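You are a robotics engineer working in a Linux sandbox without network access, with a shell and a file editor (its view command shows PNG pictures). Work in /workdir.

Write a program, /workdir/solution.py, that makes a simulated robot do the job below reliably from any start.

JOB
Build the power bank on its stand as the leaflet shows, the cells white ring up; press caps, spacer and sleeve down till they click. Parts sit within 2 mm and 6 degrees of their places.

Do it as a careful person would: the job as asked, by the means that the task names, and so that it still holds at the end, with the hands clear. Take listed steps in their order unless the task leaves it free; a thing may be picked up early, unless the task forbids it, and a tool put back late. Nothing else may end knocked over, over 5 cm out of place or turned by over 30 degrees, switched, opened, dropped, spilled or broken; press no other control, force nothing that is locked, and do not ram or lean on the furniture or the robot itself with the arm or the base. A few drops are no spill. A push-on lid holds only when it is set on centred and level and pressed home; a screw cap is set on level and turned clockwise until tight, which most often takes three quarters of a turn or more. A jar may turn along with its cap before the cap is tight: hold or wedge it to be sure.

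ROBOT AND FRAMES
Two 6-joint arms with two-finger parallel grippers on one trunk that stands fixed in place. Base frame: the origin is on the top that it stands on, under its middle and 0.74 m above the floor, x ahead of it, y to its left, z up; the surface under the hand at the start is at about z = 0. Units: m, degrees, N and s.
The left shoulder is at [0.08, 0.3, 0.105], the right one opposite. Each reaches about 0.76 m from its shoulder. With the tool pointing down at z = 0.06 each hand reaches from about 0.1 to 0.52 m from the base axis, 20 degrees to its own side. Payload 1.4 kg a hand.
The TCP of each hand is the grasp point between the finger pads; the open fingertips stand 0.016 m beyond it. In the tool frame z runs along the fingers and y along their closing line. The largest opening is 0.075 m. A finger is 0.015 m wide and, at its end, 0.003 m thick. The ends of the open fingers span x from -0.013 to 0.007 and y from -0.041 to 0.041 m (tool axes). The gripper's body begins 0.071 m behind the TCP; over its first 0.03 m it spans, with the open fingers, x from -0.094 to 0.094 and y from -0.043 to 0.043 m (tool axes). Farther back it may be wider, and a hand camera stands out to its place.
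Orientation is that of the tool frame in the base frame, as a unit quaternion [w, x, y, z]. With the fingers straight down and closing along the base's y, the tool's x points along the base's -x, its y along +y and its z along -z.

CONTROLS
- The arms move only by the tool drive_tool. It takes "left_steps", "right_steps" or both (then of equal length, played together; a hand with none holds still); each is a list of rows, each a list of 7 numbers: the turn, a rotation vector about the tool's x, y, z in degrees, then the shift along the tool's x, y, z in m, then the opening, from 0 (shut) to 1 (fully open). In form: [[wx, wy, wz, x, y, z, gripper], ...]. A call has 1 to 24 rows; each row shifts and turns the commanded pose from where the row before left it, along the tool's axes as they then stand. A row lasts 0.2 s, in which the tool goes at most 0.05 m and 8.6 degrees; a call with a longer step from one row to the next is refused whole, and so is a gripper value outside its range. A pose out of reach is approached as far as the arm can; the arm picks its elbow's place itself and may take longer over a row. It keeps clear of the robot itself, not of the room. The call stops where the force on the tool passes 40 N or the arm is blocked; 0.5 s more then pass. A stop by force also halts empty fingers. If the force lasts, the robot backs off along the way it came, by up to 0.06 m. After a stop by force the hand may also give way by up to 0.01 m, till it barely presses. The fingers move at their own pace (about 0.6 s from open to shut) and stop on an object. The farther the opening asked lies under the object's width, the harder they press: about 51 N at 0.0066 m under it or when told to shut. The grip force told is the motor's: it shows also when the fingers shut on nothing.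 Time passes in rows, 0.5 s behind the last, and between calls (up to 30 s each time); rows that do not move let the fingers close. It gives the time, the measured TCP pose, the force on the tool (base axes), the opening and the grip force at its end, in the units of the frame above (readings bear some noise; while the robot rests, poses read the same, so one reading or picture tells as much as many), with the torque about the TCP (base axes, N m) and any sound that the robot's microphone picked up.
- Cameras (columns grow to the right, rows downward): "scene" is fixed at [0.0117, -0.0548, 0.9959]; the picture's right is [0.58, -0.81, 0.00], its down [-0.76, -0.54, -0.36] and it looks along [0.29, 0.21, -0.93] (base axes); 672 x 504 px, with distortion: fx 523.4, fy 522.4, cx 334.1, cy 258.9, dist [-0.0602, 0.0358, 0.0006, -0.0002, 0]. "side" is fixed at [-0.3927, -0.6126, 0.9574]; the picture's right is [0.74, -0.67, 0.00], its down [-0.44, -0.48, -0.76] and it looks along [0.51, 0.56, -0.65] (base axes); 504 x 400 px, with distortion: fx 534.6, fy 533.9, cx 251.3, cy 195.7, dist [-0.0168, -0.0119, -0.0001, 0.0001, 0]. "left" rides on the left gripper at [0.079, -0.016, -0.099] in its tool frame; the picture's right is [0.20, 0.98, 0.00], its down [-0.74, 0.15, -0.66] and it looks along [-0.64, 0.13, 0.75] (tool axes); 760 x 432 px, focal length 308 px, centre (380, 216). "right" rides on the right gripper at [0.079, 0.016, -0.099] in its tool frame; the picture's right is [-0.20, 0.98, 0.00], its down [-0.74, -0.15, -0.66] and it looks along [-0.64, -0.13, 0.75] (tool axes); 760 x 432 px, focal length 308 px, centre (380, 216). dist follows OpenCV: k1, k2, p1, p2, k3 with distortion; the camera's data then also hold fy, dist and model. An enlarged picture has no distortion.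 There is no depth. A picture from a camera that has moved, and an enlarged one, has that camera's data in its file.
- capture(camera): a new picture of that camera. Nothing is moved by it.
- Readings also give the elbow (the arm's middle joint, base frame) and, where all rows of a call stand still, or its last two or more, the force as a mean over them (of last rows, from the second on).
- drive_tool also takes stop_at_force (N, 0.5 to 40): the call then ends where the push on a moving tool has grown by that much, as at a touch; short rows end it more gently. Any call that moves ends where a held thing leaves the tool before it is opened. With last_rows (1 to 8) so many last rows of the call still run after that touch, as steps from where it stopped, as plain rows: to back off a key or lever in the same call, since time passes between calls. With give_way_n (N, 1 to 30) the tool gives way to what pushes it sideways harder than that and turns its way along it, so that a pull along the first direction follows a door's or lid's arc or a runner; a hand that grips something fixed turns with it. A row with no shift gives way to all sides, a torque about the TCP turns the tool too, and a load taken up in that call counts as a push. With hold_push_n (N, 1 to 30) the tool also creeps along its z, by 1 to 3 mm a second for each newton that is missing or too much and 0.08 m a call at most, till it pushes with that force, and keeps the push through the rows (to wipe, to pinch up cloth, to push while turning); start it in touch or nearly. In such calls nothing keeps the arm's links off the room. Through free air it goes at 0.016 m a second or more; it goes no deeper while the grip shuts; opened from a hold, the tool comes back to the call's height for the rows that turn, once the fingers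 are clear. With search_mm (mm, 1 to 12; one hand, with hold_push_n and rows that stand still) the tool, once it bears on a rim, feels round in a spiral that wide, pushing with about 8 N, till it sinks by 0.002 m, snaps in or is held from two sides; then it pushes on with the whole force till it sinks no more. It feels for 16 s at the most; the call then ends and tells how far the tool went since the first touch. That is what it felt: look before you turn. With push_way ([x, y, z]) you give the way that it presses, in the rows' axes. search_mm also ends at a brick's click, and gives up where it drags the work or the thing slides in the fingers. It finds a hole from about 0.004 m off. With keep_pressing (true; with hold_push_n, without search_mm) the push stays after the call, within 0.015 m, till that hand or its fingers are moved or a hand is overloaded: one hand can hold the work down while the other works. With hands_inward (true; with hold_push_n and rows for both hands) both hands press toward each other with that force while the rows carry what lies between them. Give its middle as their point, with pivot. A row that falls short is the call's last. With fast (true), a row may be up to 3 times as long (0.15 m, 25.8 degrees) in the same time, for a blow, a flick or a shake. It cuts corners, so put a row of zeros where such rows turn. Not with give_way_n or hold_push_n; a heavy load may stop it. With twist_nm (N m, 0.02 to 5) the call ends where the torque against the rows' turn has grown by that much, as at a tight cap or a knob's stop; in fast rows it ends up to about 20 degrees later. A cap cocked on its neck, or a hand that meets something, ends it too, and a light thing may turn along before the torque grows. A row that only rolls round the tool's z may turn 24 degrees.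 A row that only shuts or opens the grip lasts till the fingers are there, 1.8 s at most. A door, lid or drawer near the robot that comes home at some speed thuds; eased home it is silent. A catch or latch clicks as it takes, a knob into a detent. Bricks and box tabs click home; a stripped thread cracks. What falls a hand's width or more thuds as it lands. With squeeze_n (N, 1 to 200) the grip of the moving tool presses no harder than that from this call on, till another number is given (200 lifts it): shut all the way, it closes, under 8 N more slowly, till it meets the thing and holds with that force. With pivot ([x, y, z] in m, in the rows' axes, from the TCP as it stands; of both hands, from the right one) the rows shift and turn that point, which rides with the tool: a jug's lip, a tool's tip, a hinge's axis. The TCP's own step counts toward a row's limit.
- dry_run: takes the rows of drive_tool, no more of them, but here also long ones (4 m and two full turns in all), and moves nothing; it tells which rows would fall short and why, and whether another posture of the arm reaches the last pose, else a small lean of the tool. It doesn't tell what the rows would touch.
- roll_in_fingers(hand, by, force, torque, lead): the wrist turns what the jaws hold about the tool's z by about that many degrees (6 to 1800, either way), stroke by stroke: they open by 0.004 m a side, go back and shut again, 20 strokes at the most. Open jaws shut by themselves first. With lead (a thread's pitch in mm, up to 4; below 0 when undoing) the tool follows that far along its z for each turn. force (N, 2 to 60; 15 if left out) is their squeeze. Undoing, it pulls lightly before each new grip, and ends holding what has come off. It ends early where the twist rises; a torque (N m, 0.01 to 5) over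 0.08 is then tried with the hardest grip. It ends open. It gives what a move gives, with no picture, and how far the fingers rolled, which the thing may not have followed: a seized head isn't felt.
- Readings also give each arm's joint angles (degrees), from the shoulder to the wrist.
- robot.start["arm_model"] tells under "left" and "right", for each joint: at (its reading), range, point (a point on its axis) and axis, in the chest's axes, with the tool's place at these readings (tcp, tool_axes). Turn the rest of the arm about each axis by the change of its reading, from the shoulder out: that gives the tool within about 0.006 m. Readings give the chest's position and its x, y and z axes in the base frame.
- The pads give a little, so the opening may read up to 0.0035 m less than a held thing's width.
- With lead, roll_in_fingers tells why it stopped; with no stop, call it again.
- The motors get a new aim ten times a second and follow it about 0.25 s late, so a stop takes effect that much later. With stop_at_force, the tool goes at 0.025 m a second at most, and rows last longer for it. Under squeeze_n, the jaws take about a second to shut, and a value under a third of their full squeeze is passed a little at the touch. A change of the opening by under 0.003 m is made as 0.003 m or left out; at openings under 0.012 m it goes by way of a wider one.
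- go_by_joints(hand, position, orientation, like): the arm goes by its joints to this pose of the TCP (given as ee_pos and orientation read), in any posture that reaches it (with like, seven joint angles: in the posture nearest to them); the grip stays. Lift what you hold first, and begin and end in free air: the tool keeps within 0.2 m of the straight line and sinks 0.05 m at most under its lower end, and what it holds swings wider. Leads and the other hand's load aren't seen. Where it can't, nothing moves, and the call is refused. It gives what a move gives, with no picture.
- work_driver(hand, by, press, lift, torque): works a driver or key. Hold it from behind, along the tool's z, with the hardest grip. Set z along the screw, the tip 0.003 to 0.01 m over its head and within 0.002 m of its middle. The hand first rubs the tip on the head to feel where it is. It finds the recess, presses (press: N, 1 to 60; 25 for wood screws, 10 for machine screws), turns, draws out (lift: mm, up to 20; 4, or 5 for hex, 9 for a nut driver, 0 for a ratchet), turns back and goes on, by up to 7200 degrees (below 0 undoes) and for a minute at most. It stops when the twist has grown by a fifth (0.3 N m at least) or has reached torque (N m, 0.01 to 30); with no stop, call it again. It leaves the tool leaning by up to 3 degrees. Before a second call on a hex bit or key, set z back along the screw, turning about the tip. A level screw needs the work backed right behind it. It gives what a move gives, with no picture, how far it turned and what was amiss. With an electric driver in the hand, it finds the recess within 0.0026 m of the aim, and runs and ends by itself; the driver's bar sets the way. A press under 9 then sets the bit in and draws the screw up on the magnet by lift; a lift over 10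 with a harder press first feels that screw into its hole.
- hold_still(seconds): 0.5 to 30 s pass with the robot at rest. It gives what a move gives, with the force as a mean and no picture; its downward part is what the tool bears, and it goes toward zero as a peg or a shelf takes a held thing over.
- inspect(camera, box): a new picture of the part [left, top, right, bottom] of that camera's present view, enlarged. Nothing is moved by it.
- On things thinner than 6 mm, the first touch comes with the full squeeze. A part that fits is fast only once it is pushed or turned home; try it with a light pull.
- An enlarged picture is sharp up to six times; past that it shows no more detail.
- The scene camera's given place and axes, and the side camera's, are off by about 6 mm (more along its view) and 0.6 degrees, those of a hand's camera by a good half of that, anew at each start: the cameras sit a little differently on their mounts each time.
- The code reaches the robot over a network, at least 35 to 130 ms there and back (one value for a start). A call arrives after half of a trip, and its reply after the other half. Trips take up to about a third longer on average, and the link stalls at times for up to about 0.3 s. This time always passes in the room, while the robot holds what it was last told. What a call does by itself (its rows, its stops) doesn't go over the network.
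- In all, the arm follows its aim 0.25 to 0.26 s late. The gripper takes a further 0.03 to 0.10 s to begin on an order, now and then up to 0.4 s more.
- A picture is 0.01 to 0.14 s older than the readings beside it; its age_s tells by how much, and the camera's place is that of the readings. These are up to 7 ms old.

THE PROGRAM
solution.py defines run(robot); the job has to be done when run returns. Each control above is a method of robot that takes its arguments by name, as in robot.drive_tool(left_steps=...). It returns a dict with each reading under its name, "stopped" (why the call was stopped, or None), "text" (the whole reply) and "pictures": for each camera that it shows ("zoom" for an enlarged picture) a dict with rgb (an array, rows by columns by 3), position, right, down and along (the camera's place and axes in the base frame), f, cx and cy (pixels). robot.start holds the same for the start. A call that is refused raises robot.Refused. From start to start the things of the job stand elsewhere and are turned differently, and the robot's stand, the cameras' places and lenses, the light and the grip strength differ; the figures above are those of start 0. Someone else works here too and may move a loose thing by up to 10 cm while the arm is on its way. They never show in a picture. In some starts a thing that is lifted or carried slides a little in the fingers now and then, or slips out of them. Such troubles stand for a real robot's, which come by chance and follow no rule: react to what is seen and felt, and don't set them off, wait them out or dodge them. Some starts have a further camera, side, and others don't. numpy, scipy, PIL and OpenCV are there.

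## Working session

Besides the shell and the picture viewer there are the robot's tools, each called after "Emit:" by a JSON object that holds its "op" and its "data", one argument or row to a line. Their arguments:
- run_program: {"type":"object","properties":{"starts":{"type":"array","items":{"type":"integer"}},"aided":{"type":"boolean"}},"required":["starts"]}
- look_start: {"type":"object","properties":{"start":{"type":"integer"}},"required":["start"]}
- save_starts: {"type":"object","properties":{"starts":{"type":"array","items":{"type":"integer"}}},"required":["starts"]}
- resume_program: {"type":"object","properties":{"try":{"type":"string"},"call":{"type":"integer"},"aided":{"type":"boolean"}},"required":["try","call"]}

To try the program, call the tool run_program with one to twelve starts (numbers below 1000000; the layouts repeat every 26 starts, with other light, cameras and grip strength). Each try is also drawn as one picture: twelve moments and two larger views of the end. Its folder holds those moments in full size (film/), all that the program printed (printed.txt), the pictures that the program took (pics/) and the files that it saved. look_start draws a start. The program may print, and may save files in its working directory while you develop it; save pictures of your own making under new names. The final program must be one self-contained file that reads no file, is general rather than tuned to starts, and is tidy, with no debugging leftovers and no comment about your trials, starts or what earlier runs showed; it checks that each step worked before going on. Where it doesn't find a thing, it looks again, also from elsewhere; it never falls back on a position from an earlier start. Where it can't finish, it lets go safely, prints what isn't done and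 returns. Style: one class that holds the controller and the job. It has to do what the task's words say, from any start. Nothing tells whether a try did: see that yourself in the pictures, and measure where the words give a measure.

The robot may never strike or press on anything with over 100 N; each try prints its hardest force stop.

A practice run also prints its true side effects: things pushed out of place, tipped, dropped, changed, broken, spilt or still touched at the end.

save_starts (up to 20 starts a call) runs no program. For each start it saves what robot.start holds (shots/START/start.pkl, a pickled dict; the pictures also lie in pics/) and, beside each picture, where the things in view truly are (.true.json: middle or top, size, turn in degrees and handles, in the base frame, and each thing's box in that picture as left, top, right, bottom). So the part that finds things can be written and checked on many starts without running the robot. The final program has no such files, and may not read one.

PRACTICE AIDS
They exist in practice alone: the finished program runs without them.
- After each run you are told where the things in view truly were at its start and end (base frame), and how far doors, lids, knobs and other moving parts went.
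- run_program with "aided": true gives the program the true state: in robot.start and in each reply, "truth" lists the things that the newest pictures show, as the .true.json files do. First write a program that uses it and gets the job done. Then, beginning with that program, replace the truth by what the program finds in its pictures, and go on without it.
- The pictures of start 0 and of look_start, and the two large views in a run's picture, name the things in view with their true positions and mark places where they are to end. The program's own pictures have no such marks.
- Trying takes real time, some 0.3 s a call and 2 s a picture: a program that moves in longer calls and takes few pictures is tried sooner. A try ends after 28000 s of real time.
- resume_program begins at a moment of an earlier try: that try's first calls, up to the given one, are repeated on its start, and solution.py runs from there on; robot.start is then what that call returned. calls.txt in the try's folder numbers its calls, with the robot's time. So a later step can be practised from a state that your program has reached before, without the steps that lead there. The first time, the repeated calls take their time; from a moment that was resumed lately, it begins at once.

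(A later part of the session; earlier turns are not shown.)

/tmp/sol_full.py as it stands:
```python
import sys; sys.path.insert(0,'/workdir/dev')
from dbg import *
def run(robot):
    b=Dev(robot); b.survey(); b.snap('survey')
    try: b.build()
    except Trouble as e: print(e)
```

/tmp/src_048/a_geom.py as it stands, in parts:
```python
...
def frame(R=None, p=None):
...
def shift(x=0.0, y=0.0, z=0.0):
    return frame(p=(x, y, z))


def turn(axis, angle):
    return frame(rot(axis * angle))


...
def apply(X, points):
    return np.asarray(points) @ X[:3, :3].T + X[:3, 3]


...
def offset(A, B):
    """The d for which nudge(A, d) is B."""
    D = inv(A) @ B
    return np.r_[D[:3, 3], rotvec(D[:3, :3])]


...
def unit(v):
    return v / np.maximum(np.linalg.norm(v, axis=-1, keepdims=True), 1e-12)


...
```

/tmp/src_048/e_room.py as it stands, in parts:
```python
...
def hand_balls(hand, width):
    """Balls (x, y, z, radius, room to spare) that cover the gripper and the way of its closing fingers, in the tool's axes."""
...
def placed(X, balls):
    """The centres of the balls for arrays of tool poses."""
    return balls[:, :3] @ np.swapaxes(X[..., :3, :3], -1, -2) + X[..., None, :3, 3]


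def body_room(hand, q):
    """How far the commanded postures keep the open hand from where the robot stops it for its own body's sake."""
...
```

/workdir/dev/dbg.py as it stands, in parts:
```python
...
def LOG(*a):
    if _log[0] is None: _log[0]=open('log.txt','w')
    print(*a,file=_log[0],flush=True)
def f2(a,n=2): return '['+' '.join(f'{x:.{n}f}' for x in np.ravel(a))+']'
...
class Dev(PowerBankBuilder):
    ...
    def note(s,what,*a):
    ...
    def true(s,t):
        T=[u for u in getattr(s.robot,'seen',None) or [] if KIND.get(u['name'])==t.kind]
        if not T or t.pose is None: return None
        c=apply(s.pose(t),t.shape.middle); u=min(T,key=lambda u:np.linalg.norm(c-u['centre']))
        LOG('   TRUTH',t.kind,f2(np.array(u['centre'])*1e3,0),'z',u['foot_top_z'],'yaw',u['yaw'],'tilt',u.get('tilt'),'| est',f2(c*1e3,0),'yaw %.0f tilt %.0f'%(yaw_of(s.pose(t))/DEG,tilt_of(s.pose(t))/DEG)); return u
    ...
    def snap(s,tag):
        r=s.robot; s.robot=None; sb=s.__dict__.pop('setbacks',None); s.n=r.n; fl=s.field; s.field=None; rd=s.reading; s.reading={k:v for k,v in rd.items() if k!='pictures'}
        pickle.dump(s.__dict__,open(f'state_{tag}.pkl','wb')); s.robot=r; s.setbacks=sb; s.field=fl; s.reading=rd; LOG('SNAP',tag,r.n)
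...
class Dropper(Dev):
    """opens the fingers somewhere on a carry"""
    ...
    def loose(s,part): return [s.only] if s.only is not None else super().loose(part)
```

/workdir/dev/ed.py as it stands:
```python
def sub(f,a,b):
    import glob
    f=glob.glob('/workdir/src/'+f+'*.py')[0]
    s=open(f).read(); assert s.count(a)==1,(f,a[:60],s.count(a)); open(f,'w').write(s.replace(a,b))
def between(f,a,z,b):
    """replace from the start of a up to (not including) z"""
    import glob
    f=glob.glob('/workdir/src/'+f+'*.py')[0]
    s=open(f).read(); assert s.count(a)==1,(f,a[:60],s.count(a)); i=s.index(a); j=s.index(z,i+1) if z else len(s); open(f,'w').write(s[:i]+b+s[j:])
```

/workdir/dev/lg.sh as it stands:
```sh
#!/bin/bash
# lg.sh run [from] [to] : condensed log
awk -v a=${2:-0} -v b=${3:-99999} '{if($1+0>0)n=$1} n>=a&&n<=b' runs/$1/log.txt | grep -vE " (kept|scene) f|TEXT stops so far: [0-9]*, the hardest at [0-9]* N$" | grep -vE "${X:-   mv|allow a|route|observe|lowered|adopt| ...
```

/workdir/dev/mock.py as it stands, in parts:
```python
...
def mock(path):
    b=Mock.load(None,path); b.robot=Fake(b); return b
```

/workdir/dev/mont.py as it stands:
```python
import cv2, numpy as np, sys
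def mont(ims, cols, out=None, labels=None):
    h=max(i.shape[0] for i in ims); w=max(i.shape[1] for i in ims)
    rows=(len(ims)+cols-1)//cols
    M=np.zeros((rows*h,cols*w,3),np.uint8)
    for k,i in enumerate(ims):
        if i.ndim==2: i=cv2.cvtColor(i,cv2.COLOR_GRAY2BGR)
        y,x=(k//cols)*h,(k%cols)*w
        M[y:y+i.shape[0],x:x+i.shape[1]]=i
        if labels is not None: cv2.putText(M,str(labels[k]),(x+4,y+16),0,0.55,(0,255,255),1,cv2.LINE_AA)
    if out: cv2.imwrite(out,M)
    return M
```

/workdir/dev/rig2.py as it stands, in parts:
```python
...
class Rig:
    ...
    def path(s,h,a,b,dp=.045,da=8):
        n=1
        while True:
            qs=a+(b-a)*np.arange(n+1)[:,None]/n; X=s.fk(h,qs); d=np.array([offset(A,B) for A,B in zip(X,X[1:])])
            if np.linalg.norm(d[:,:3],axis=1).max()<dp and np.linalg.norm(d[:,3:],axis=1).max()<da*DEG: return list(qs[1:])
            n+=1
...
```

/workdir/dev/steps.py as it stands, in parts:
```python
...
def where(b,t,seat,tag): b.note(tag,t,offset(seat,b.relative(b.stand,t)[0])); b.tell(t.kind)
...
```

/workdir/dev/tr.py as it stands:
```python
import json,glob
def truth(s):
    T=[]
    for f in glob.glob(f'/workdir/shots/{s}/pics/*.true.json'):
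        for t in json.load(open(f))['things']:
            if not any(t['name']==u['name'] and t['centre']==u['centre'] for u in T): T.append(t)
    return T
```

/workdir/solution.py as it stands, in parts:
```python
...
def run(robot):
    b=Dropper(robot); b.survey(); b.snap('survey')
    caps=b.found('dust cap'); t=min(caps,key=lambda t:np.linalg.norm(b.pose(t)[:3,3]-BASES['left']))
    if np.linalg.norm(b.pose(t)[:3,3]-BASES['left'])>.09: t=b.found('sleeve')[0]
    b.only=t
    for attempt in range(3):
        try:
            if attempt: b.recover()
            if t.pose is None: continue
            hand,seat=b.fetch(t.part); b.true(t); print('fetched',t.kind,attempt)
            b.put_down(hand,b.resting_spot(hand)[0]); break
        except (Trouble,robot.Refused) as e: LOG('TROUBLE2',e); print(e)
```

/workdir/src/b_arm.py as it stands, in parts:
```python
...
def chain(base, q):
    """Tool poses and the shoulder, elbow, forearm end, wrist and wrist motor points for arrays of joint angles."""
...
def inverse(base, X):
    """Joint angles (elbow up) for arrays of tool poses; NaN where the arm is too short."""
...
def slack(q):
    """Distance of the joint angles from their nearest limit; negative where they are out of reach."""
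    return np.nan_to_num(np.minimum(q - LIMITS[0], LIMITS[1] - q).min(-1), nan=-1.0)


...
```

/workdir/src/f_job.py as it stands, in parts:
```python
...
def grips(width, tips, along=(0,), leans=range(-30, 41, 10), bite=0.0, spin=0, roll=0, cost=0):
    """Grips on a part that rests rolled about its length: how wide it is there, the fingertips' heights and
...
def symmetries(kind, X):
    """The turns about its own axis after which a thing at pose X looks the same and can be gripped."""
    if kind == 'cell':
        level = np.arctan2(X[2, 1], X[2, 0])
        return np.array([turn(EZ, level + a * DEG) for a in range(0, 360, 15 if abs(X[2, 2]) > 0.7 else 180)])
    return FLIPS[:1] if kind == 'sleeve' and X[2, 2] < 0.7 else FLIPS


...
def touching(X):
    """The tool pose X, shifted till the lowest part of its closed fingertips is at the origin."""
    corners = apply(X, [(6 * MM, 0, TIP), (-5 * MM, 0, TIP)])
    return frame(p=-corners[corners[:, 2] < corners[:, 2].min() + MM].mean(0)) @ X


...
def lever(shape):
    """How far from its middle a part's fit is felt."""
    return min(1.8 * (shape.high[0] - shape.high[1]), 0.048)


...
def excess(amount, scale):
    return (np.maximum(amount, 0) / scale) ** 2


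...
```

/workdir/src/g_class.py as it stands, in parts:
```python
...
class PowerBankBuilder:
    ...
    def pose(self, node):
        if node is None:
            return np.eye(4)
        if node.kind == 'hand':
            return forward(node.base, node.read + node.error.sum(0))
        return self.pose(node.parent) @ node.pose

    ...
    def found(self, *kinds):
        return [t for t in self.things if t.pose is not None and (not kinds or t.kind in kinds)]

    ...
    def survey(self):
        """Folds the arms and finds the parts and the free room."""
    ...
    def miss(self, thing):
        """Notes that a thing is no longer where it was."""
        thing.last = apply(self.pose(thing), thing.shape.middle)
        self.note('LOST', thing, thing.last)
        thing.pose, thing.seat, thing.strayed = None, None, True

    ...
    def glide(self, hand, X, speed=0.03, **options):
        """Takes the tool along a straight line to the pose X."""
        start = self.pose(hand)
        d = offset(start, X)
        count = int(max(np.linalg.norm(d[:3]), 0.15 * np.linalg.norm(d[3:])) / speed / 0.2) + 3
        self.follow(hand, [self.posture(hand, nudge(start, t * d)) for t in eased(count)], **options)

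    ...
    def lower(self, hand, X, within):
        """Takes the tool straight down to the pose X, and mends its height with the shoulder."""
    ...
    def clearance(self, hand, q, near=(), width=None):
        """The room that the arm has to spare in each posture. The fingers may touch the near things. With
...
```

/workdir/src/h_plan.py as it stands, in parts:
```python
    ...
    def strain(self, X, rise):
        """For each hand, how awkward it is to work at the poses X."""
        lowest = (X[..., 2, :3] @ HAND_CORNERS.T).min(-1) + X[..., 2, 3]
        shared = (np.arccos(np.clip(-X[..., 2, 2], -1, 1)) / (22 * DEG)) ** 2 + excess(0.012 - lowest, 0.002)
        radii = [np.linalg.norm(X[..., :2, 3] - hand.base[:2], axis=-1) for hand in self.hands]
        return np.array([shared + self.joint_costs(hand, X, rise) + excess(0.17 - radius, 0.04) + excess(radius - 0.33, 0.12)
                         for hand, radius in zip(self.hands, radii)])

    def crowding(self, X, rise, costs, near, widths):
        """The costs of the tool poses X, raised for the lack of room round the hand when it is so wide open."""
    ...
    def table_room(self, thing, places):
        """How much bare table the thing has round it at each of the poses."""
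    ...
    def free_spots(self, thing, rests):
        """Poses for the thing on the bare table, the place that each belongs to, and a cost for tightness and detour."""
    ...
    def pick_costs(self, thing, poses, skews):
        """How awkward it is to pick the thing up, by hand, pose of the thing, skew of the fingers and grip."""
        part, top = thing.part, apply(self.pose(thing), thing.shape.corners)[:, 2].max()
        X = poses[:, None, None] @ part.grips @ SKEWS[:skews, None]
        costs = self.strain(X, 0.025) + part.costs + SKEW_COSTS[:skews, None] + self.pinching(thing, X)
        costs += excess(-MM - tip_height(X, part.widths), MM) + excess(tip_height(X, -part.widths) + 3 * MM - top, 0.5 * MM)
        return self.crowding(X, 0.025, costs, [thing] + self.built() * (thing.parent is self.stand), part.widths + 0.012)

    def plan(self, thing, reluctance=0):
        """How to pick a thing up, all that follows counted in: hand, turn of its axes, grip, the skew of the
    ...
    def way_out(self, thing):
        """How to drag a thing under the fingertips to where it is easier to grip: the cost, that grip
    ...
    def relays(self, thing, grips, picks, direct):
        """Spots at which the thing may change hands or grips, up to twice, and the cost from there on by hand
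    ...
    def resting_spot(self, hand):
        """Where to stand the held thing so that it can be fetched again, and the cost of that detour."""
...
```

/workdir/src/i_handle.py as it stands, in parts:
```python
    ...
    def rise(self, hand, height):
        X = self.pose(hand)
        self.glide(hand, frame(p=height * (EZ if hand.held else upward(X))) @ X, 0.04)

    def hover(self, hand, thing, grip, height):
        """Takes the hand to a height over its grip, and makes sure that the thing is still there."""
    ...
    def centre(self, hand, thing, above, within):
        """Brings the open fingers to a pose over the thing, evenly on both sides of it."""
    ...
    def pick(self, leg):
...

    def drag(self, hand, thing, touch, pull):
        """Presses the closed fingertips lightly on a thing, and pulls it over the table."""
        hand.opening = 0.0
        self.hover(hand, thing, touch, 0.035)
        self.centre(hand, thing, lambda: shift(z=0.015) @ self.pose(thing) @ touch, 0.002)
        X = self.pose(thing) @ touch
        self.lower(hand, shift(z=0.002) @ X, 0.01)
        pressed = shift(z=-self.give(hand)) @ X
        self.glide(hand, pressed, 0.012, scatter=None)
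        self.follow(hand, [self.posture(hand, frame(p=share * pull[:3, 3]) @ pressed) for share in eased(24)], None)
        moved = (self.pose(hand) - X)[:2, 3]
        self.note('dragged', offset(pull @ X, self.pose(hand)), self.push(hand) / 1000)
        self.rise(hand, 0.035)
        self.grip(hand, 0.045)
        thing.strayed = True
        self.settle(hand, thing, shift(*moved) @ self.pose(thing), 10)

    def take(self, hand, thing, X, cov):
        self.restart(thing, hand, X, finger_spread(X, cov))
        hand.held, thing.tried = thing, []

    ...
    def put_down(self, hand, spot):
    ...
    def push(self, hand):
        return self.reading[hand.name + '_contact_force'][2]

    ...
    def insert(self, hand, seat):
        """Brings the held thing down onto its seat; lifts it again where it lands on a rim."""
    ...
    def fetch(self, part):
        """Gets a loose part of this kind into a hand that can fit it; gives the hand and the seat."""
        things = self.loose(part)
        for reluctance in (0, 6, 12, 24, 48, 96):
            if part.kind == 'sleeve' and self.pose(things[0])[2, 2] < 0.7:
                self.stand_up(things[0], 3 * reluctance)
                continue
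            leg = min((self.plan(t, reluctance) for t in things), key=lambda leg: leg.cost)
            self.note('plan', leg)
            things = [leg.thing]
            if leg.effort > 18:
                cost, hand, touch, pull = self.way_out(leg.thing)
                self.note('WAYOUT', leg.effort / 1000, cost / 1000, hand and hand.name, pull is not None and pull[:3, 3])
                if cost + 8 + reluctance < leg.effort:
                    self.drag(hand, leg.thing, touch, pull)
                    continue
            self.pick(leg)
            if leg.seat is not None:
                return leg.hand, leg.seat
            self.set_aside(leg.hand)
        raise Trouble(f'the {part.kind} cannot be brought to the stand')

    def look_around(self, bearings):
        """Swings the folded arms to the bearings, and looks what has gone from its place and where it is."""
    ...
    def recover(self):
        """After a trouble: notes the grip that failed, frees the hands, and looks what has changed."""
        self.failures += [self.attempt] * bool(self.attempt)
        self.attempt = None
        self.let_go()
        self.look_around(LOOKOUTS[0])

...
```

```bash
cd /workdir; export OMP_NUM_THREADS=1; cat > /tmp/b3.py <<'E'
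import sys; sys.path.insert(0,'/workdir/dev')
from mock import *
import lib
b=mock(sys.argv[1])
t=min([t for t in b.found('dust cap') if t.seat is None],key=lambda t:np.linalg.norm(b.pose(t)[:3,3]-BASES['left']))
for h,hand in enumerate(b.hands):
  for flip in FLIPS:
    for g,ln in zip(grips(12,[3],leans=range(-40,71,10)),range(-40,71,10)):
        Y=b.pose(t)@flip@g.pose; q=inverse(hand.base,Y)-hand.error.sum(0)
        if slack(q)<0: continue
        lowest=(Y[2,:3]@HAND_CORNERS.T).min()+Y[2,3]
        balls=hand_balls(hand,OPEN); X,j=chain(hand.base,q); p=placed(X,balls)
        print(hand.name,ln,'dir',f2(Y[:3,2],1),'strain %.0f'%b.strain(Y,.025)[h],'low %.0f'%(lowest*1e3),'q',f2(q/DEG,0),'body %.1f clear %.1f'%(body_room(hand,q+hand.sag)*1e3,b.clearance(hand,q,[t],.024)*1e3))
E
python3 /tmp/b3.py runs/048_start57/state_topcap1.pkl
```

```text
left -10 dir [0.2 -0.0 -1.0] strain 89 low 47 q [-124 -64 71 87 8 64] body -71.7 clear -75.7
left -40 dir [-0.6 0.1 -0.8] strain 116 low -9 q [-13 16 45 68 -5 -3] body -17.7 clear -21.7
left -30 dir [-0.5 0.1 -0.9] strain 8 low 10 q [-14 4 50 65 -4 -5] body -27.6 clear -31.6
left -20 dir [-0.3 0.0 -0.9] strain 7 low 29 q [-15 -9 55 63 -3 -6] body -35.5 clear -39.5
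left -10 dir [-0.2 0.0 -1.0] strain 6 low 47 q [-17 -22 59 62 -2 -8] body -43.7 clear -47.7
left 0 dir [-0.0 -0.0 -1.0] strain 7 low 64 q [-20 -36 63 62 -1 -11] body -50.2 clear -54.2
left 10 dir [0.2 -0.0 -1.0] strain 7 low 72 q [-25 -51 66 65 2 -16] body -48.6 clear -52.6
left 20 dir [0.3 -0.0 -0.9] strain 8 low 69 q [-37 -66 68 70 9 -27] body -48.9 clear -52.9
left 30 dir [0.5 -0.1 -0.9] strain 11 low 47 q [-75 -72 69 80 27 -64] body -42.3 clear -51.2
```

```bash
cd /workdir; export OMP_NUM_THREADS=1; cat > /tmp/b4.py <<'E'
import sys; sys.path.insert(0,'/workdir/dev')
from mock import *
import lib
b=mock(sys.argv[1])
t=min([t for t in b.found('dust cap') if t.seat is None],key=lambda t:np.linalg.norm(b.pose(t)[:3,3]-BASES['left']))
hand=b.hands[0]
print('spin  ',list(range(-40,41,10)))
for spin in range(-180,180,15):
    row=[]
    for g in grips(12,[3],leans=range(-40,41,10),spin=spin):
        Y=b.pose(t)@g.pose; q=inverse(hand.base,Y)-hand.error.sum(0)
        row.append('   .   ' if slack(q)<0 else '%4.0f/%-2.0f'%(body_room(hand,q+hand.sag)*1e3,min(b.strain(Y,.025)[0],99)))
    if any(r!='   .   ' for r in row): print('%4d'%spin,' '.join(row))
E
python3 /tmp/b4.py runs/048_start57/state_topcap1.pkl;  X='route|adopt| mv |TEXT' W=150 dev/lg.sh 048_start57 476 530 | grep -v LOST | head -30
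```

```text
spin   [-40, -30, -20, -10, 0, 10, 20, 30, 40]
-180  -18/99  -28/8   -36/7   -44/6   -50/7   -49/7   -49/8   -42/11    .   
-165  -13/99  -20/8   -26/7   -35/7   -36/7   -39/7   -39/8   -38/63    .   
-150  -10/99  -13/8   -22/7   -25/7   -27/7   -35/7   -41/8   -40/64    .   
-135   -6/99  -13/9   -16/7   -19/7   -30/7   -39/7   -42/8   -40/64    .   
-120  -13/99  -13/9   -17/7   -27/7   -35/7   -40/7   -40/9     .       .   
-105  -24/99  -26/9   -25/7   -33/7   -38/7   -39/7   -42/9     .       .   
 -90  -35/99  -34/9   -32/8   -36/7   -38/7   -46/8     .       .       .   
 -75  -52/99  -51/10  -36/8   -41/7   -46/8     .       .       .       .   
 -60  -52/99  -43/10  -48/9   -56/60  -55/60    .       .       .       .   
 -45  -51/99  -50/11  -63/64  -69/67    .       .       .       .       .   
 -30  -47/99  -56/63  -73/72    .       .       .       .       .       .   
   0    .       .       .     -72/89    .       .       .       .       .   
  15    .     -46/99  -51/44  -59/67  -56/61    .       .       .       .   
  30  -49/99  -46/33  -40/20  -44/9   -47/8     .       .       .       .   
  45  -46/99  -46/17  -40/10  -35/7   -40/7   -46/8     .       .       .   
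  60  -45/99  -46/10  -40/8   -34/7   -37/7   -38/7     .       .       .   
  75  -45/99  -44/9   -40/7   -34/7   -35/7   -39/7   -37/9     .       .   
  90  -42/99  -37/9   -35/7   -34/7   -31/7   -38/7   -41/8     .       .   
 105  -34/99  -36/9   -35/7   -28/7   -29/7   -35/7   -41/8   -39/64    .   
 120  -30/99  -41/8   -47/7   -43/7   -31/7   -35/7   -38/8   -36/63    .   
 135  -29/99  -42/8   -56/7   -59/6   -46/7   -45/7   -45/8   -41/12    .   
 150  -26/99  -40/8   -56/7   -70/6   -58/7   -53/7   -53/8   -43/11    .   
 165  -22/99  -35/8   -47/7   -53/6   -65/7   -55/7   -55/8   -45/12    .   
478 width dust cap 3.10
482 TROUBLE the dust cap was not gripped well
SNAP search497 497
497 PLAN dust cap [119 267 0] tilt 0 left w12 skew [-30 0] tip [0 0 6] lean -10 roll 30 cost 56.6 aside
500 observe dust cap left f307 NO m0.40 s1.00 [0.8 3.3 0.2 0.1 -0.0 2.7]
500 observe dust cap left f307 NO m0.42 s1.00 [3.0 10.1 -6.8 0.1 0.2 -2.6]
500 TROUBLE the dust cap is not where it was
SNAP search514 514
514 rough dust cap [122 275 5]
   TRUTH dust cap [124 272 5] z [-0.003, 0.012] yaw 179.0 tilt 58 | est [116 274 5] yaw 6 tilt 85
SNAP close523 523
523 identify dust cap 85:6/54 94:20/62 84:0/44 95:0/44 90:0/40 89:0/33 0r:32/57 59r:35/62 59r:146/90 90r:7/54 90r:44/64 180r:26/65 91:46/64 88:11/58 5
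523 IDENT True
   TRUTH dust cap [124 272 5] z [-0.003, 0.012] yaw 179.0 tilt 58 | est [115 270 5] yaw -180 tilt 58
523 PLAN dust cap [115 267 3] tilt 58 left w12 skew [0 18] tip [0 0 6] lean 5 roll -60 cost 180.6 aside
529 observe dust cap left f307 OK m1.00 s1.00 [2.5 -0.9 0.0 -0.0 -0.3 0.3]
```

```bash
cd /workdir; export OMP_NUM_THREADS=1; cat dev/ed.py; cat > /tmp/e.py <<'E'
import sys; sys.path.insert(0,'/workdir/dev')
from ed import *
between('h','    def way_out(self, thing):','    def relays(','''    def way_out(self, thing):
        """How to rake a thing with the closed fingers to where it is easier to grip: the cost, that grip
        counted in, the hand, its pose behind the thing, and the shift."""
        X = self.pose(thing)
        corners, turns = apply(X, thing.shape.corners), symmetries(thing.kind, X)
        top, middle, ways = corners[:, 2].max(), apply(X, thing.shape.middle) * [1, 1, 0], unit(PULLS[:, :3, 3])
        if corners[:, 2].min() > 3 * MM or top > 0.03:
            return np.inf, None, None, None
        fingers = placed(RAKES, CLOSED_FINGERS)
        ahead = np.where(fingers[..., 2:] < top + 2 * MM, fingers @ ways.T, -1).max(1).T
        behind = ((corners - middle) @ ways.T).min(0)[:, None] - ahead - 5 * MM
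        starts = np.tile(RAKES, (len(PULLS), 1, 1, 1))
        starts[..., :3, 3] += middle + behind[..., None] * ways[:, None]
        picks = self.pick_costs(thing, (PULLS[:, None] @ X @ turns).reshape(-1, 4, 4), 1)
        room = self.table_room(thing, np.array([frame(p=share * pull[:3, 3]) @ X for pull in PULLS for share in (0, 0.4, 0.7, 1)]))
        room = room.reshape(len(PULLS), -1)
        costs = (picks.reshape(2, len(PULLS), -1).min((0, 2)) + excess(np.minimum(room[:, 0], 0.008) - room.min(1), 2 * MM)
                 + excess(0.02 - room[:, -1], 0.01))[:, None] + (ahead / 0.006) ** 2
        costs = costs + (self.strain(starts, 0.03) + self.strain(PULLS[:, None] @ starts, 0.03)) / 2
        for share in (0, 0.5, 1):
            costs = self.crowding(np.array([frame(p=share * pull[:3, 3]) for pull in PULLS])[:, None] @ starts, 0.03, costs, [thing], 2 * MM)
        h, p, k = np.unravel_index(costs.argmin(), costs.shape)
        return costs.min(), self.hands[h], inv(X) @ starts[p, k], PULLS[p]

''')
between('f','TOUCHES = np.array','def lever(','''RAKES = np.array([shift(z=2.5 * MM) @ touching(turn(EZ, yaw * DEG) @ turn(EY, lean * DEG) @ turn(EX, roll * DEG) @ DOWN)
                  for yaw in range(0, 360, 15) for lean in range(-30, 31, 15) for roll in range(-36, 37, 12)])
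CLOSED_FINGERS = np.array([(x, y * (2.5 + 0.2 * up), 16 - up) for up in range(0, 33, 4) for x in (7, -5 - up) for y in (-1, 1)]) * MM


''')
E
python3 /tmp/e.py; cat > /tmp/b5.py <<'E'
import sys,time; sys.path.insert(0,'/workdir/dev')
from mock import *
for f in sys.argv[1:]:
    b=mock(f)
    t=min([t for t in b.found('dust cap') if t.seat is None],key=lambda t:np.linalg.norm(b.pose(t)[:3,3]-BASES['left']))
    t0=time.time(); c,hand,g,pull=b.way_out(t); Y=b.pose(t)@g; q=inverse(hand.base,Y)-hand.error.sum(0)
    print('%.1fs'%(time.time()-t0),f2(b.pose(t)[:3,3]*1e3,0),'effort %.1f'%b.plan(t).effort,'cost %.1f'%c,hand.name,'tip',f2(apply(Y,EZ*TIP)*1e3,0),'dir',f2(Y[:3,2]),'y',f2(Y[:3,1]),'pull',f2(pull[:3,3]*1e3,0),'q',f2(q/DEG,0),'body %.1f'%(body_room(hand,q+hand.sag)*1e3))
E
python3 /tmp/b5.py runs/048_start57/state_topcap1.pkl runs/049_start5/state_survey.pkl runs/049_start31/state_survey.pkl runs/049_start5/state_search118.pkl 2>&1 | tail -8
```

```text
def sub(f,a,b):
    import glob
    f=glob.glob('/workdir/src/'+f+'*.py')[0]
    s=open(f).read(); assert s.count(a)==1,(f,a[:60],s.count(a)); open(f,'w').write(s.replace(a,b))
def between(f,a,z,b):
    """replace from the start of a up to (not including) z"""
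    import glob
    f=glob.glob('/workdir/src/'+f+'*.py')[0]
    s=open(f).read(); assert s.count(a)==1,(f,a[:60],s.count(a)); i=s.index(a); j=s.index(z,i+1) if z else len(s); open(f,'w').write(s[:i]+b+s[j:])
1.4s [119 268 0] effort 41.8 cost 16.0 right tip [120 293 3] dir [-0.29 0.51 -0.81] y [-0.40 0.70 0.59] pull [-0 -80 0] q [73 66 -50 48 25 53] body 4.0
1.0s [119 269 -0] effort 38.6 cost 274.6 right tip [119 293 3] dir [-0.15 0.57 -0.81] y [-0.21 0.78 0.59] pull [-0 -50 0] q [74 53 -28 34 17 67] body 15.5
1.0s [118 269 -0] effort 36.3 cost 312.4 right tip [121 297 6] dir [-0.31 0.64 -0.70] y [-0.85 0.15 0.51] pull [-0 -50 0] q [73 55 -31 30 28 17] body 2.3
3.6s [233 380 -0] effort 0.0 cost 0.5 left tip [234 364 2] dir [0.00 0.21 -0.98] y [0.00 0.98 0.21] pull [0 50 0] q [6 -6 46 47 11 8] body 9.1
```

```bash
cd /workdir; export OMP_NUM_THREADS=1; cat > /tmp/e.py <<'E'
import sys; sys.path.insert(0,'/workdir/dev')
from ed import *
between('i','    def drag(self','    def take(self','''    def rake(self, hand, thing, start, pull):
        """Lowers the closed fingers behind a thing and draws it over the table. As it may tumble, it is looked for anew."""
        hand.opening = 0.0
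        self.hover(hand, thing, start, 0.035)
        self.centre(hand, thing, lambda: shift(z=0.02) @ self.pose(thing) @ start, 0.002)
        X = self.pose(thing) @ start
        self.lower(hand, X, 1.5 * MM)
        self.glide(hand, pull @ X, 0.02, scatter=None)
        self.note('raked', offset(pull @ X, self.pose(hand)), self.push(hand) / 1000)
        self.rise(hand, 0.035)
        thing.pose = pull @ thing.pose
        self.miss(thing)
        self.look_around(LOOKOUTS[0])

''')
sub('i','''                cost, hand, touch, pull = self.way_out(leg.thing)''','''                cost, hand, start, pull = self.way_out(leg.thing)''')
sub('i','''                    self.drag(hand, leg.thing, touch, pull)
''','''                    self.rake(hand, leg.thing, start, pull)
                    things = self.loose(part)
''')
E
python3 /tmp/e.py; cat > dev/sol_part.py <<'E'
import sys; sys.path.insert(0,'/workdir/dev')
from dbg import *
def run(robot):
    b=Dropper(robot); b.survey(); b.snap('survey')
    caps=b.found('dust cap'); t=min(caps,key=lambda t:np.linalg.norm(b.pose(t)[:3,3]-BASES['left']))
    for c,xy in zip(sorted(b.found('cell'),key=lambda c:np.linalg.norm(b.pose(c)[:2,3]-[.12,.17]))[:2],((.33,-.04),(.37,-.01))):
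        try:
            leg=b.plan(c); b.pick(leg); h=leg.hand
            spots,_,tight=b.free_spots(c,[np.eye(4)]); X=spots@inv(c.pose); hh=int(h is b.hands[1])
            cost=b.strain(X,.025)[hh]+tight+100*(spots[:,0,3]<.27); b.put_down(h,spots[cost.argmin()])
        except (Trouble,robot.Refused) as e: print('prep',e); b.recover()
    b.only=t; b.snap('prep')
    for attempt in range(4):
        try:
            if attempt: b.recover()
            if t.pose is None: continue
            hand,seat=b.fetch(t.part); b.true(t); print('fetched',t.kind,attempt)
            b.put_down(hand,b.resting_spot(hand)[0]); break
        except (Trouble,robot.Refused) as e: LOG('TROUBLE2',e); print(e)
E
cp dev/sol_part.py solution.py; cat dev/lib.py | head -20
```

```text
import glob,pickle,time,sys
import linecache
_src=''.join(open(_f).read() for _f in sorted(glob.glob('/workdir/src/*.py'))); linecache.cache['ALL']=(len(_src),None,_src.splitlines(True),'ALL'); exec(compile(_src,'ALL','exec'))
np.set_printoptions(precision=3,suppress=True,linewidth=200)
from mont import mont
from tr import truth
KIND={'steel assembly stand':'stand','black foot cap':'foot cap','copper contact plate':'plate','white cell spacer':'spacer','purple round cell':'cell','red cell bridge':'bridge','green charger board':'board','blue metal sleeve':'sleeve','grey top cap':'top cap','orange dust cap':'dust cap'}
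def rpose(r,h):
    w,x,y,z=r[h+'_orientation']; return frame(Rotation.from_quat([x,y,z,w]).as_matrix(),r[h+'_ee_pos'])
def mkview(c,gain=None):
    g=table_gain(c['rgb']) if gain is None else gain
    if g is None: g=np.ones(3,np.float32)
    return Record(image=c['rgb'].astype(np.float32)*g.astype(np.float32),f=c['f'],centre=np.array([c['cx'],c['cy']])-.5,pose=camera_pose(c),gain=g)
def draw(v,items,k=1,gamma=1):
    im=(255*np.clip(v.image[...,::-1]/255,0,1)**gamma).astype(np.uint8)
    if k!=1: im=cv2.resize(im,None,fx=k,fy=k,interpolation=cv2.INTER_CUBIC)
    im=np.ascontiguousarray(im)
    for it in items:
        X,sh=it[:2]; P=outline(v,X,sh,4/k,it[2] if len(it)>2 else ())[0]
        for p in np.round((pixels(v,apply(X,P))+.5)*k-.5).astype(int): im[p[1],p[0]]=(0,255,255)
```

Emit:
{"op": "run_program", "data": {
  "starts": [5,31,57],
  "aided": true
}}

```text
start 5: the program ran to its end; ended at 294 s after 169 calls; force stops 0; side effects: none; picture: runs/050_start5/film.png
truly, at the start (base frame, m): steel assembly stand middle [0.318, 0.335, 0.009], turned -91.0 degrees; copper contact plate middle [0.286, 0.569, 0.015], turned -87.0 degrees; purple round cell middle [0.171, 0.199, 0.033], turned -99.0 degrees; purple round cell middle [0.305, 0.218, 0.033], turned 109.0 degrees; purple round cell middle [0.231, 0.149, 0.033], turned 70.0 degrees; purple round cell middle [0.312, 0.041, 0.033], turned 33.0 degrees; purple round cell middle [0.438, 0.341, 0.033], turned -170.0 degrees; red cell bridge middle [0.097, 0.527, 0.008], turned 76.0 degrees; green charger board middle [0.397, 0.576, 0.018], turned -87.0 degrees; black foot cap middle [0.23, 0.566, 0.018], turned -87.0 degrees; white cell spacer middle [0.158, 0.018, 0.011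], turned -1.0 degrees; blue metal sleeve middle [0.474, 0.081, 0.015], turned 163.0 degrees; grey top cap middle [0.167, 0.395, 0.004], turned 63.0 degrees; orange dust cap middle [0.239, 0.377, 0.005], turned -22.0 degrees; orange dust cap middle [0.123, 0.267, 0.005], turned 173.0 degrees; teal phone back middle [0.324, -0.19, 0.031], turned -90.0 degrees
truly, at the end (base frame, m): steel assembly stand middle [0.318, 0.335, 0.009], turned -91.0 degrees; copper contact plate middle [0.286, 0.569, 0.015], turned -87.0 degrees; purple round cell middle [0.409, 0.278, 0.033], turned 115.0 degrees; purple round cell middle [0.305, 0.218, 0.033], turned 109.0 degrees; purple round cell middle [0.294, 0.159, 0.033], turned -173.0 degrees; purple round cell middle [0.312, 0.041, 0.033], turned 33.0 degrees; purple round cell middle [0.438, 0.341, 0.033], turned -170.0 degrees; red cell bridge middle [0.097, 0.527, 0.008], turned 76.0 degrees; green charger board middle [0.397, 0.576, 0.018], turned -87.0 degrees; black foot cap middle [0.23, 0.566, 0.018], turned -87.0 degrees; white cell spacer middle [0.158, 0.018, 0.011], turned -1.0 degrees; blue metal sleeve middle [0.474, 0.081, 0.015], turned 163.0 degrees; grey top cap middle [0.167, 0.395, 0.004], turned 63.0 degrees; orange dust cap middle [0.239, 0.377, 0.005], turned -22.0 degrees; orange dust cap middle [0.234, 0.129, 0.005], turned -151.0 degrees; black cell holder middle [0.354, 0.155, 0.008], turned -90.0 degrees
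fetched dust cap 0

start 31: the program ran to its end; ended at 261 s after 204 calls; force stops 0; side effects: none; picture: runs/050_start31/film.png
truly, at the start (base frame, m): steel assembly stand middle [0.318, 0.335, 0.009], turned -91.0 degrees; copper contact plate middle [0.286, 0.569, 0.015], turned -87.0 degrees; purple round cell middle [0.171, 0.199, 0.033], turned -99.0 degrees; purple round cell middle [0.305, 0.218, 0.033], turned 109.0 degrees; purple round cell middle [0.231, 0.149, 0.033], turned 70.0 degrees; purple round cell middle [0.312, 0.041, 0.033], turned 33.0 degrees; purple round cell middle [0.438, 0.341, 0.033], turned -170.0 degrees; red cell bridge middle [0.097, 0.527, 0.008], turned 76.0 degrees; green charger board middle [0.397, 0.576, 0.018], turned -87.0 degrees; black foot cap middle [0.23, 0.566, 0.018], turned -87.0 degrees; white cell spacer middle [0.158, 0.018, 0.011], turned -1.0 degrees; blue metal sleeve middle [0.474, 0.081, 0.015], turned 163.0 degrees; grey top cap middle [0.167, 0.395, 0.004], turned 63.0 degrees; orange dust cap middle [0.239, 0.377, 0.005], turned -22.0 degrees; orange dust cap middle [0.123, 0.267, 0.005], turned 173.0 degrees; teal phone back middle [0.324, -0.19, 0.031], turned -90.0 degrees
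truly, at the end (base frame, m): steel assembly stand middle [0.318, 0.335, 0.009], turned -91.0 degrees; copper contact plate middle [0.286, 0.569, 0.015], turned -87.0 degrees; purple round cell middle [0.417, 0.28, 0.033], turned 28.0 degrees; purple round cell middle [0.305, 0.218, 0.033], turned 109.0 degrees; purple round cell middle [0.295, 0.16, 0.033], turned -168.0 degrees; purple round cell middle [0.312, 0.041, 0.033], turned 33.0 degrees; purple round cell middle [0.438, 0.341, 0.033], turned -170.0 degrees; red cell bridge middle [0.097, 0.527, 0.008], turned 76.0 degrees; green charger board middle [0.397, 0.576, 0.018], turned -87.0 degrees; black foot cap middle [0.23, 0.566, 0.018], turned -87.0 degrees; white cell spacer middle [0.158, 0.018, 0.011], turned -1.0 degrees; blue metal sleeve middle [0.474, 0.081, 0.015], turned 163.0 degrees; grey top cap middle [0.167, 0.395, 0.004], turned 63.0 degrees; orange dust cap middle [0.239, 0.377, 0.005], turned -22.0 degrees; orange dust cap middle [0.233, 0.218, 0.005], turned 59.0 degrees; black cell holder middle [0.354, 0.155, 0.008], turned -90.0 degrees
fetched dust cap 0

start 57: the program ran to its end; ended at 232 s after 180 calls; force stops 0; side effects: none; picture: runs/050_start57/film.png
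truly, at the start (base frame, m): steel assembly stand middle [0.318, 0.335, 0.009], turned -91.0 degrees; copper contact plate middle [0.286, 0.569, 0.015], turned -87.0 degrees; purple round cell middle [0.171, 0.199, 0.033], turned -99.0 degrees; purple round cell middle [0.305, 0.218, 0.033], turned 109.0 degrees; purple round cell middle [0.231, 0.149, 0.033], turned 70.0 degrees; purple round cell middle [0.312, 0.041, 0.033], turned 33.0 degrees; purple round cell middle [0.438, 0.341, 0.033], turned -170.0 degrees; red cell bridge middle [0.097, 0.527, 0.008], turned 76.0 degrees; green charger board middle [0.397, 0.576, 0.018], turned -87.0 degrees; black foot cap middle [0.23, 0.566, 0.018], turned -87.0 degrees; white cell spacer middle [0.158, 0.018, 0.011], turned -1.0 degrees; blue metal sleeve middle [0.474, 0.081, 0.015], turned 163.0 degrees; grey top cap middle [0.167, 0.395, 0.004], turned 63.0 degrees; orange dust cap middle [0.239, 0.377, 0.005], turned -22.0 degrees; teal phone back middle [0.324, -0.19, 0.031], turned -90.0 degrees; black cell holder middle [0.354, 0.155, 0.008], turned -90.0 degrees
truly, at the end (base frame, m): steel assembly stand middle [0.318, 0.335, 0.009], turned -91.0 degrees; copper contact plate middle [0.286, 0.569, 0.015], turned -87.0 degrees; purple round cell middle [0.469, 0.291, 0.009], turned -90.0 degrees; purple round cell middle [0.305, 0.218, 0.033], turned 109.0 degrees; purple round cell middle [0.293, 0.158, 0.033], turned 179.0 degrees; purple round cell middle [0.312, 0.041, 0.033], turned 33.0 degrees; purple round cell middle [0.438, 0.341, 0.033], turned -170.0 degrees; red cell bridge middle [0.097, 0.527, 0.008], turned 76.0 degrees; green charger board middle [0.397, 0.576, 0.018], turned -87.0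 degrees; black foot cap middle [0.23, 0.566, 0.018], turned -87.0 degrees; white cell spacer middle [0.158, 0.018, 0.011], turned -1.0 degrees; blue metal sleeve middle [0.474, 0.081, 0.015], turned 163.0 degrees; grey top cap middle [0.167, 0.395, 0.004], turned 63.0 degrees; orange dust cap middle [0.239, 0.377, 0.005], turned -22.0 degrees; orange dust cap middle [0.235, 0.217, 0.005], turned -121.0 degrees; black cell holder middle [0.354, 0.155, 0.008], turned -90.0 degrees
prep the left arm was stopped: stopped in row 16 (left hand): the held thing left the tool; the commanded pose is now the measured one
fetched dust cap 0
```

```bash
cd /workdir; for s in 5 31 57; do echo == $s; grep -h -E "WAYOUT|raked|PLAN dust|TROUBLE|TRUTH|meeting" runs/050_start$s/log.txt | cut -c1-150; done
```

```text
== 5
72 PLAN dust cap [120 268 -0] tilt 0 right w12 skew [-30 0] tip [0 0 4] lean 10 roll 29 cost 37.5 aside
72 WAYOUT 29.05 12.24 right [-0 -80 0]
87 raked [0.98 4.47 4.20 -1.09 0.10 -0.14] 0.90
   TRUTH dust cap [123 207 5] z [0.0, 0.009] yaw 172.0 tilt 180 | est [121 206 -2] yaw -4 tilt 178
   TRUTH dust cap [123 207 5] z [0.0, 0.009] yaw 172.0 tilt 180 | est [120 205 5] yaw -7 tilt 179
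111 PLAN dust cap [120 205 9] tilt 179 left w6 skew [0 0] tip [0 0 3] lean -11 roll -0 cost 38.2 aside
127 meeting [290 50 190] 10.47 [3 0 20]
151 PLAN dust cap [201 72 0] tilt 0 left w12 skew [0 0] tip [0 0 5] lean 0 roll -0 cost 0.0 seat 26/1
   TRUTH dust cap [205 74 27] z [0.022, 0.032] yaw -3.0 tilt 1 | est [201 76 28] yaw -2 tilt 1
== 31
99 PLAN dust cap [118 268 -0] tilt 0 left w12 skew [-30 0] tip [0 0 4] lean -10 roll 30 cost 32.0 aside
99 WAYOUT 24.70 12.15 right [-0 -80 0]
122 raked [-1.33 8.93 -0.70 -1.36 -0.27 -0.15] 0.30
   TRUTH dust cap [123 208 5] z [-0.003, 0.012] yaw 110.0 tilt 58 | est [119 207 0] yaw -64 tilt 179
   TRUTH dust cap [123 208 5] z [-0.003, 0.012] yaw 110.0 tilt 58 | est [121 207 5] yaw -70 tilt 57
145 PLAN dust cap [124 208 3] tilt 57 right w20 skew [-15 0] tip [0 0 7] lean -3 roll 16 cost 33.6 aside
170 PLAN dust cap [144 101 3] tilt 59 left w20 skew [0 0] tip [0 0 6] lean 29 roll -0 cost 23.9 aside
189 PLAN dust cap [168 129 0] tilt 0 left w12 skew [0 0] tip [0 0 5] lean 0 roll -0 cost 0.0 seat 26/1
   TRUTH dust cap [176 129 29] z [0.024, 0.033] yaw 149.0 tilt 1 | est [173 132 30] yaw -30 tilt 0
== 57
   TRUTH cell [469 291 9] z [-0.003, 0.022] yaw -90.0 tilt 90 | est [472 294 10] yaw -92 tilt 86
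   TRUTH cell [469 291 9] z [-0.003, 0.022] yaw -90.0 tilt 90 | est [465 294 9] yaw 180 tilt 90
88 PLAN dust cap [120 269 0] tilt 0 left w12 skew [-30 0] tip [0 0 4] lean -10 roll 29 cost 31.1 aside
88 WAYOUT 23.78 15.32 right [-0 -80 0]
135 raked [-4.51 3.64 -0.24 -1.58 -0.87 0.28] 1.50
   TRUTH dust cap [118 200 5] z [0.0, 0.009] yaw 174.0 tilt 0 | est [112 201 3] yaw -2 tilt 60
   TRUTH dust cap [118 200 5] z [0.0, 0.009] yaw 174.0 tilt 0 | est [113 201 5] yaw -5 tilt 1
158 PLAN dust cap [113 201 0] tilt 1 left w12 skew [0 0] tip [0 0 6] lean -11 roll -0 cost 2.4 seat 26/-1
   TRUTH dust cap [117 200 29] z [0.025, 0.034] yaw 174.0 tilt 0 | est [112 202 29] yaw -5 tilt 1
```

```bash
cd /workdir; cat dev/make.py; python3 dev/make.py && cp solution.py dev/fallback_050.py; cp -r src /tmp/src_050
wc solution.py; cat dev/sol_full.py
```

```text
"""make.py [out] : concatenates src/ into one file without the logging hook"""
import glob,re,sys,ast
s=''.join(open(f).read() for f in sorted(glob.glob('/workdir/src/*.py')))
s=s.replace("\n    def note(self, *what):\n        pass\n","")
s=re.sub(r"^ *self\.note\(.*\)\n","",s,flags=re.M)
assert 'note(' not in s
ast.parse(s)
open(sys.argv[1] if len(sys.argv)>1 else '/workdir/solution.py','w').write(s)
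print(len(s.splitlines()),'lines; longest',max(map(len,s.splitlines())))
2405 lines; longest 172
  2405  16111 128795 solution.py
import sys; sys.path.insert(0,'/workdir/dev')
from dbg import *
class Full(Dev):
    def build(s): s.snap('survey'); super().build()
def run(robot):
    Full(robot).run()
```

Emit:
{"op": "run_program", "data": {
  "starts": [79,83]
}}

```text
start 79: the program ran to its end; ended at 1829 s after 1297 calls; force stops 1, the hardest at 43 N; side effects: none; picture: runs/051_start79/film.png
truly, at the start (base frame, m): steel assembly stand middle [0.281, 0.144, 0.009], turned 89.0 degrees; copper contact plate middle [0.244, 0.339, 0.015], turned -101.0 degrees; purple round cell middle [0.206, 0.196, 0.033], turned 35.0 degrees; purple round cell middle [0.276, -0.154, 0.033], turned -83.0 degrees; purple round cell middle [0.242, -0.079, 0.033], turned 174.0 degrees; purple round cell middle [0.368, 0.077, 0.033], turned 75.0 degrees; purple round cell middle [0.297, -0.052, 0.033], turned -24.0 degrees; red cell bridge middle [0.444, 0.143, 0.008], turned 62.0 degrees; green charger board middle [0.354, 0.319, 0.018], turned -101.0 degrees; black foot cap middle [0.189, 0.35, 0.018], turned -101.0 degrees; white cell spacer middle [0.441, -0.136, 0.011], turned -135.0 degrees; blue metal sleeve middle [0.17, -0.16, 0.015], turned 4.0 degrees; grey top cap middle [0.189, 0.002, 0.004], turned 163.0 degrees; orange dust cap middle [0.109, 0.181, 0.005], turned 170.0 degrees; orange dust cap middle [0.133, -0.069, 0.005], turned -91.0 degrees; teal phone back middle [0.324, -0.39, 0.031], turned -90.0 degrees
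truly, at the end (base frame, m): steel assembly stand middle [0.282, 0.144, 0.009], turned 88.0 degrees; copper contact plate middle [0.282, 0.144, 0.021], turned 88.0 degrees; purple round cell middle [0.28, 0.102, 0.055], turned 41.0 degrees; purple round cell middle [0.283, 0.186, 0.055], turned -113.0 degrees; purple round cell middle [0.282, 0.144, 0.055], turned -108.0 degrees; purple round cell middle [0.281, 0.123, 0.055], turned 122.0 degrees; purple round cell middle [0.282, 0.165, 0.055], turned 53.0 degrees; red cell bridge middle [0.282, 0.144, 0.087], turned 88.0 degrees; green charger board middle [0.282, 0.144, 0.095], turned -92.0 degrees; black foot cap middle [0.282, 0.144, 0.019], turned 89.0 degrees; blue metal sleeve middle [0.282, 0.144, 0.062], turned 88.0 degrees; grey top cap middle [0.282, 0.144, 0.105], turned -92.0 degrees; orange dust cap middle [0.281, 0.118, 0.108], turned -91.0 degrees; orange dust cap middle [0.283, 0.17, 0.108], turned -92.0 degrees; long parts board middle [0.271, 0.334, 0.007], turned -101.0 degrees; teal phone back middle [0.324, -0.39, 0.031], turned -90.0 degrees
cell: the left arm was stopped: stopped in row 6 (left hand): the held thing left the tool; the commanded pose is now the measured one
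board: the left arm was stopped: stopped in row 6 (left hand): the held thing left the tool; the commanded pose is now the measured one
board: the board was not gripped well
board: no board is in sight
board: no board is in sight
board: no board is in sight
top cap: the top cap sits badly in the fingers
dust cap: the left arm was stopped: stopped in row 18 (left hand): the held thing left the tool; the commanded pose is now the measured one
dust cap: the left arm was stopped: stopped in row 1 (left hand): the force on the tool passed its limit at 43 N (the readings are from after the stop); the commanded pose is now the measured one
dust cap: the dust cap was not gripped well
dust cap: the dust cap was not gripped well
dust cap: the dust cap was not gripped well
dust cap: the dust cap was not gripped well
The power bank is built.

start 83: the program ran to its end; ended at 1257 s after 852 calls; force stops 0; side effects: none; picture: runs/051_start83/film.png
truly, at the start (base frame, m): steel assembly stand middle [0.318, 0.335, 0.009], turned -91.0 degrees; copper contact plate middle [0.286, 0.569, 0.015], turned -87.0 degrees; purple round cell middle [0.171, 0.199, 0.033], turned -99.0 degrees; purple round cell middle [0.305, 0.218, 0.033], turned 109.0 degrees; purple round cell middle [0.231, 0.149, 0.033], turned 70.0 degrees; purple round cell middle [0.312, 0.041, 0.033], turned 33.0 degrees; purple round cell middle [0.438, 0.341, 0.033], turned -170.0 degrees; red cell bridge middle [0.097, 0.527, 0.008], turned 76.0 degrees; green charger board middle [0.397, 0.576, 0.018], turned -87.0 degrees; black foot cap middle [0.23, 0.566, 0.018], turned -87.0 degrees; white cell spacer middle [0.158, 0.018, 0.011], turned -1.0 degrees; blue metal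 sleeve middle [0.474, 0.081, 0.015], turned 163.0 degrees; grey top cap middle [0.167, 0.395, 0.004], turned 63.0 degrees; orange dust cap middle [0.239, 0.377, 0.005], turned -22.0 degrees; orange dust cap middle [0.123, 0.267, 0.005], turned 173.0 degrees; teal phone back middle [0.324, -0.19, 0.031], turned -90.0 degrees
truly, at the end (base frame, m): steel assembly stand middle [0.318, 0.335, 0.009], turned -91.0 degrees; copper contact plate middle [0.317, 0.336, 0.021], turned 89.0 degrees; purple round cell middle [0.319, 0.377, 0.055], turned 154.0 degrees; purple round cell middle [0.318, 0.314, 0.055], turned 137.0 degrees; purple round cell middle [0.317, 0.293, 0.055], turned 102.0 degrees; purple round cell middle [0.318, 0.335, 0.055], turned 57.0 degrees; purple round cell middle [0.319, 0.357, 0.055], turned 62.0 degrees; green charger board middle [0.318, 0.335, 0.095], turned -91.0 degrees; black foot cap middle [0.318, 0.335, 0.019], turned -91.0 degrees; white cell spacer middle [0.318, 0.335, 0.032], turned 89.0 degrees; blue metal sleeve middle [0.318, 0.335, 0.062], turned -91.0 degrees; grey top cap middle [0.318, 0.335, 0.105], turned -91.0 degrees; orange dust cap middle [0.319, 0.361, 0.108], turned 89.0 degrees; orange dust cap middle [0.104, 0.209, 0.005], turned 82.0 degrees; teal phone back middle [0.324, -0.19, 0.031], turned -90.0 degrees; long parts board middle [0.314, 0.571, 0.007], turned -87.0 degrees
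plate: the left arm was stopped: stopped in row 4 (left hand): the held thing left the tool; the commanded pose is now the measured one
dust cap: the right arm was stopped: out of reach
dust cap: the right arm would meet the robot
dust cap: the left arm would meet the robot
dust cap: the right arm would meet the robot
dust cap: the right arm would meet the robot
dust cap: the left arm would meet the robot
dust cap: the right arm would meet the robot
dust cap: the right arm would meet the robot
dust cap: the right arm would meet the robot
dust cap: the right arm would meet the robot
dust cap: the left arm would meet the robot
dust cap: the left arm would meet the robot
dust cap: the left arm would meet the robot
dust cap: the left arm would meet the robot
Giving up: the dust cap could not be fitted.
Not fitted: dust cap.
```

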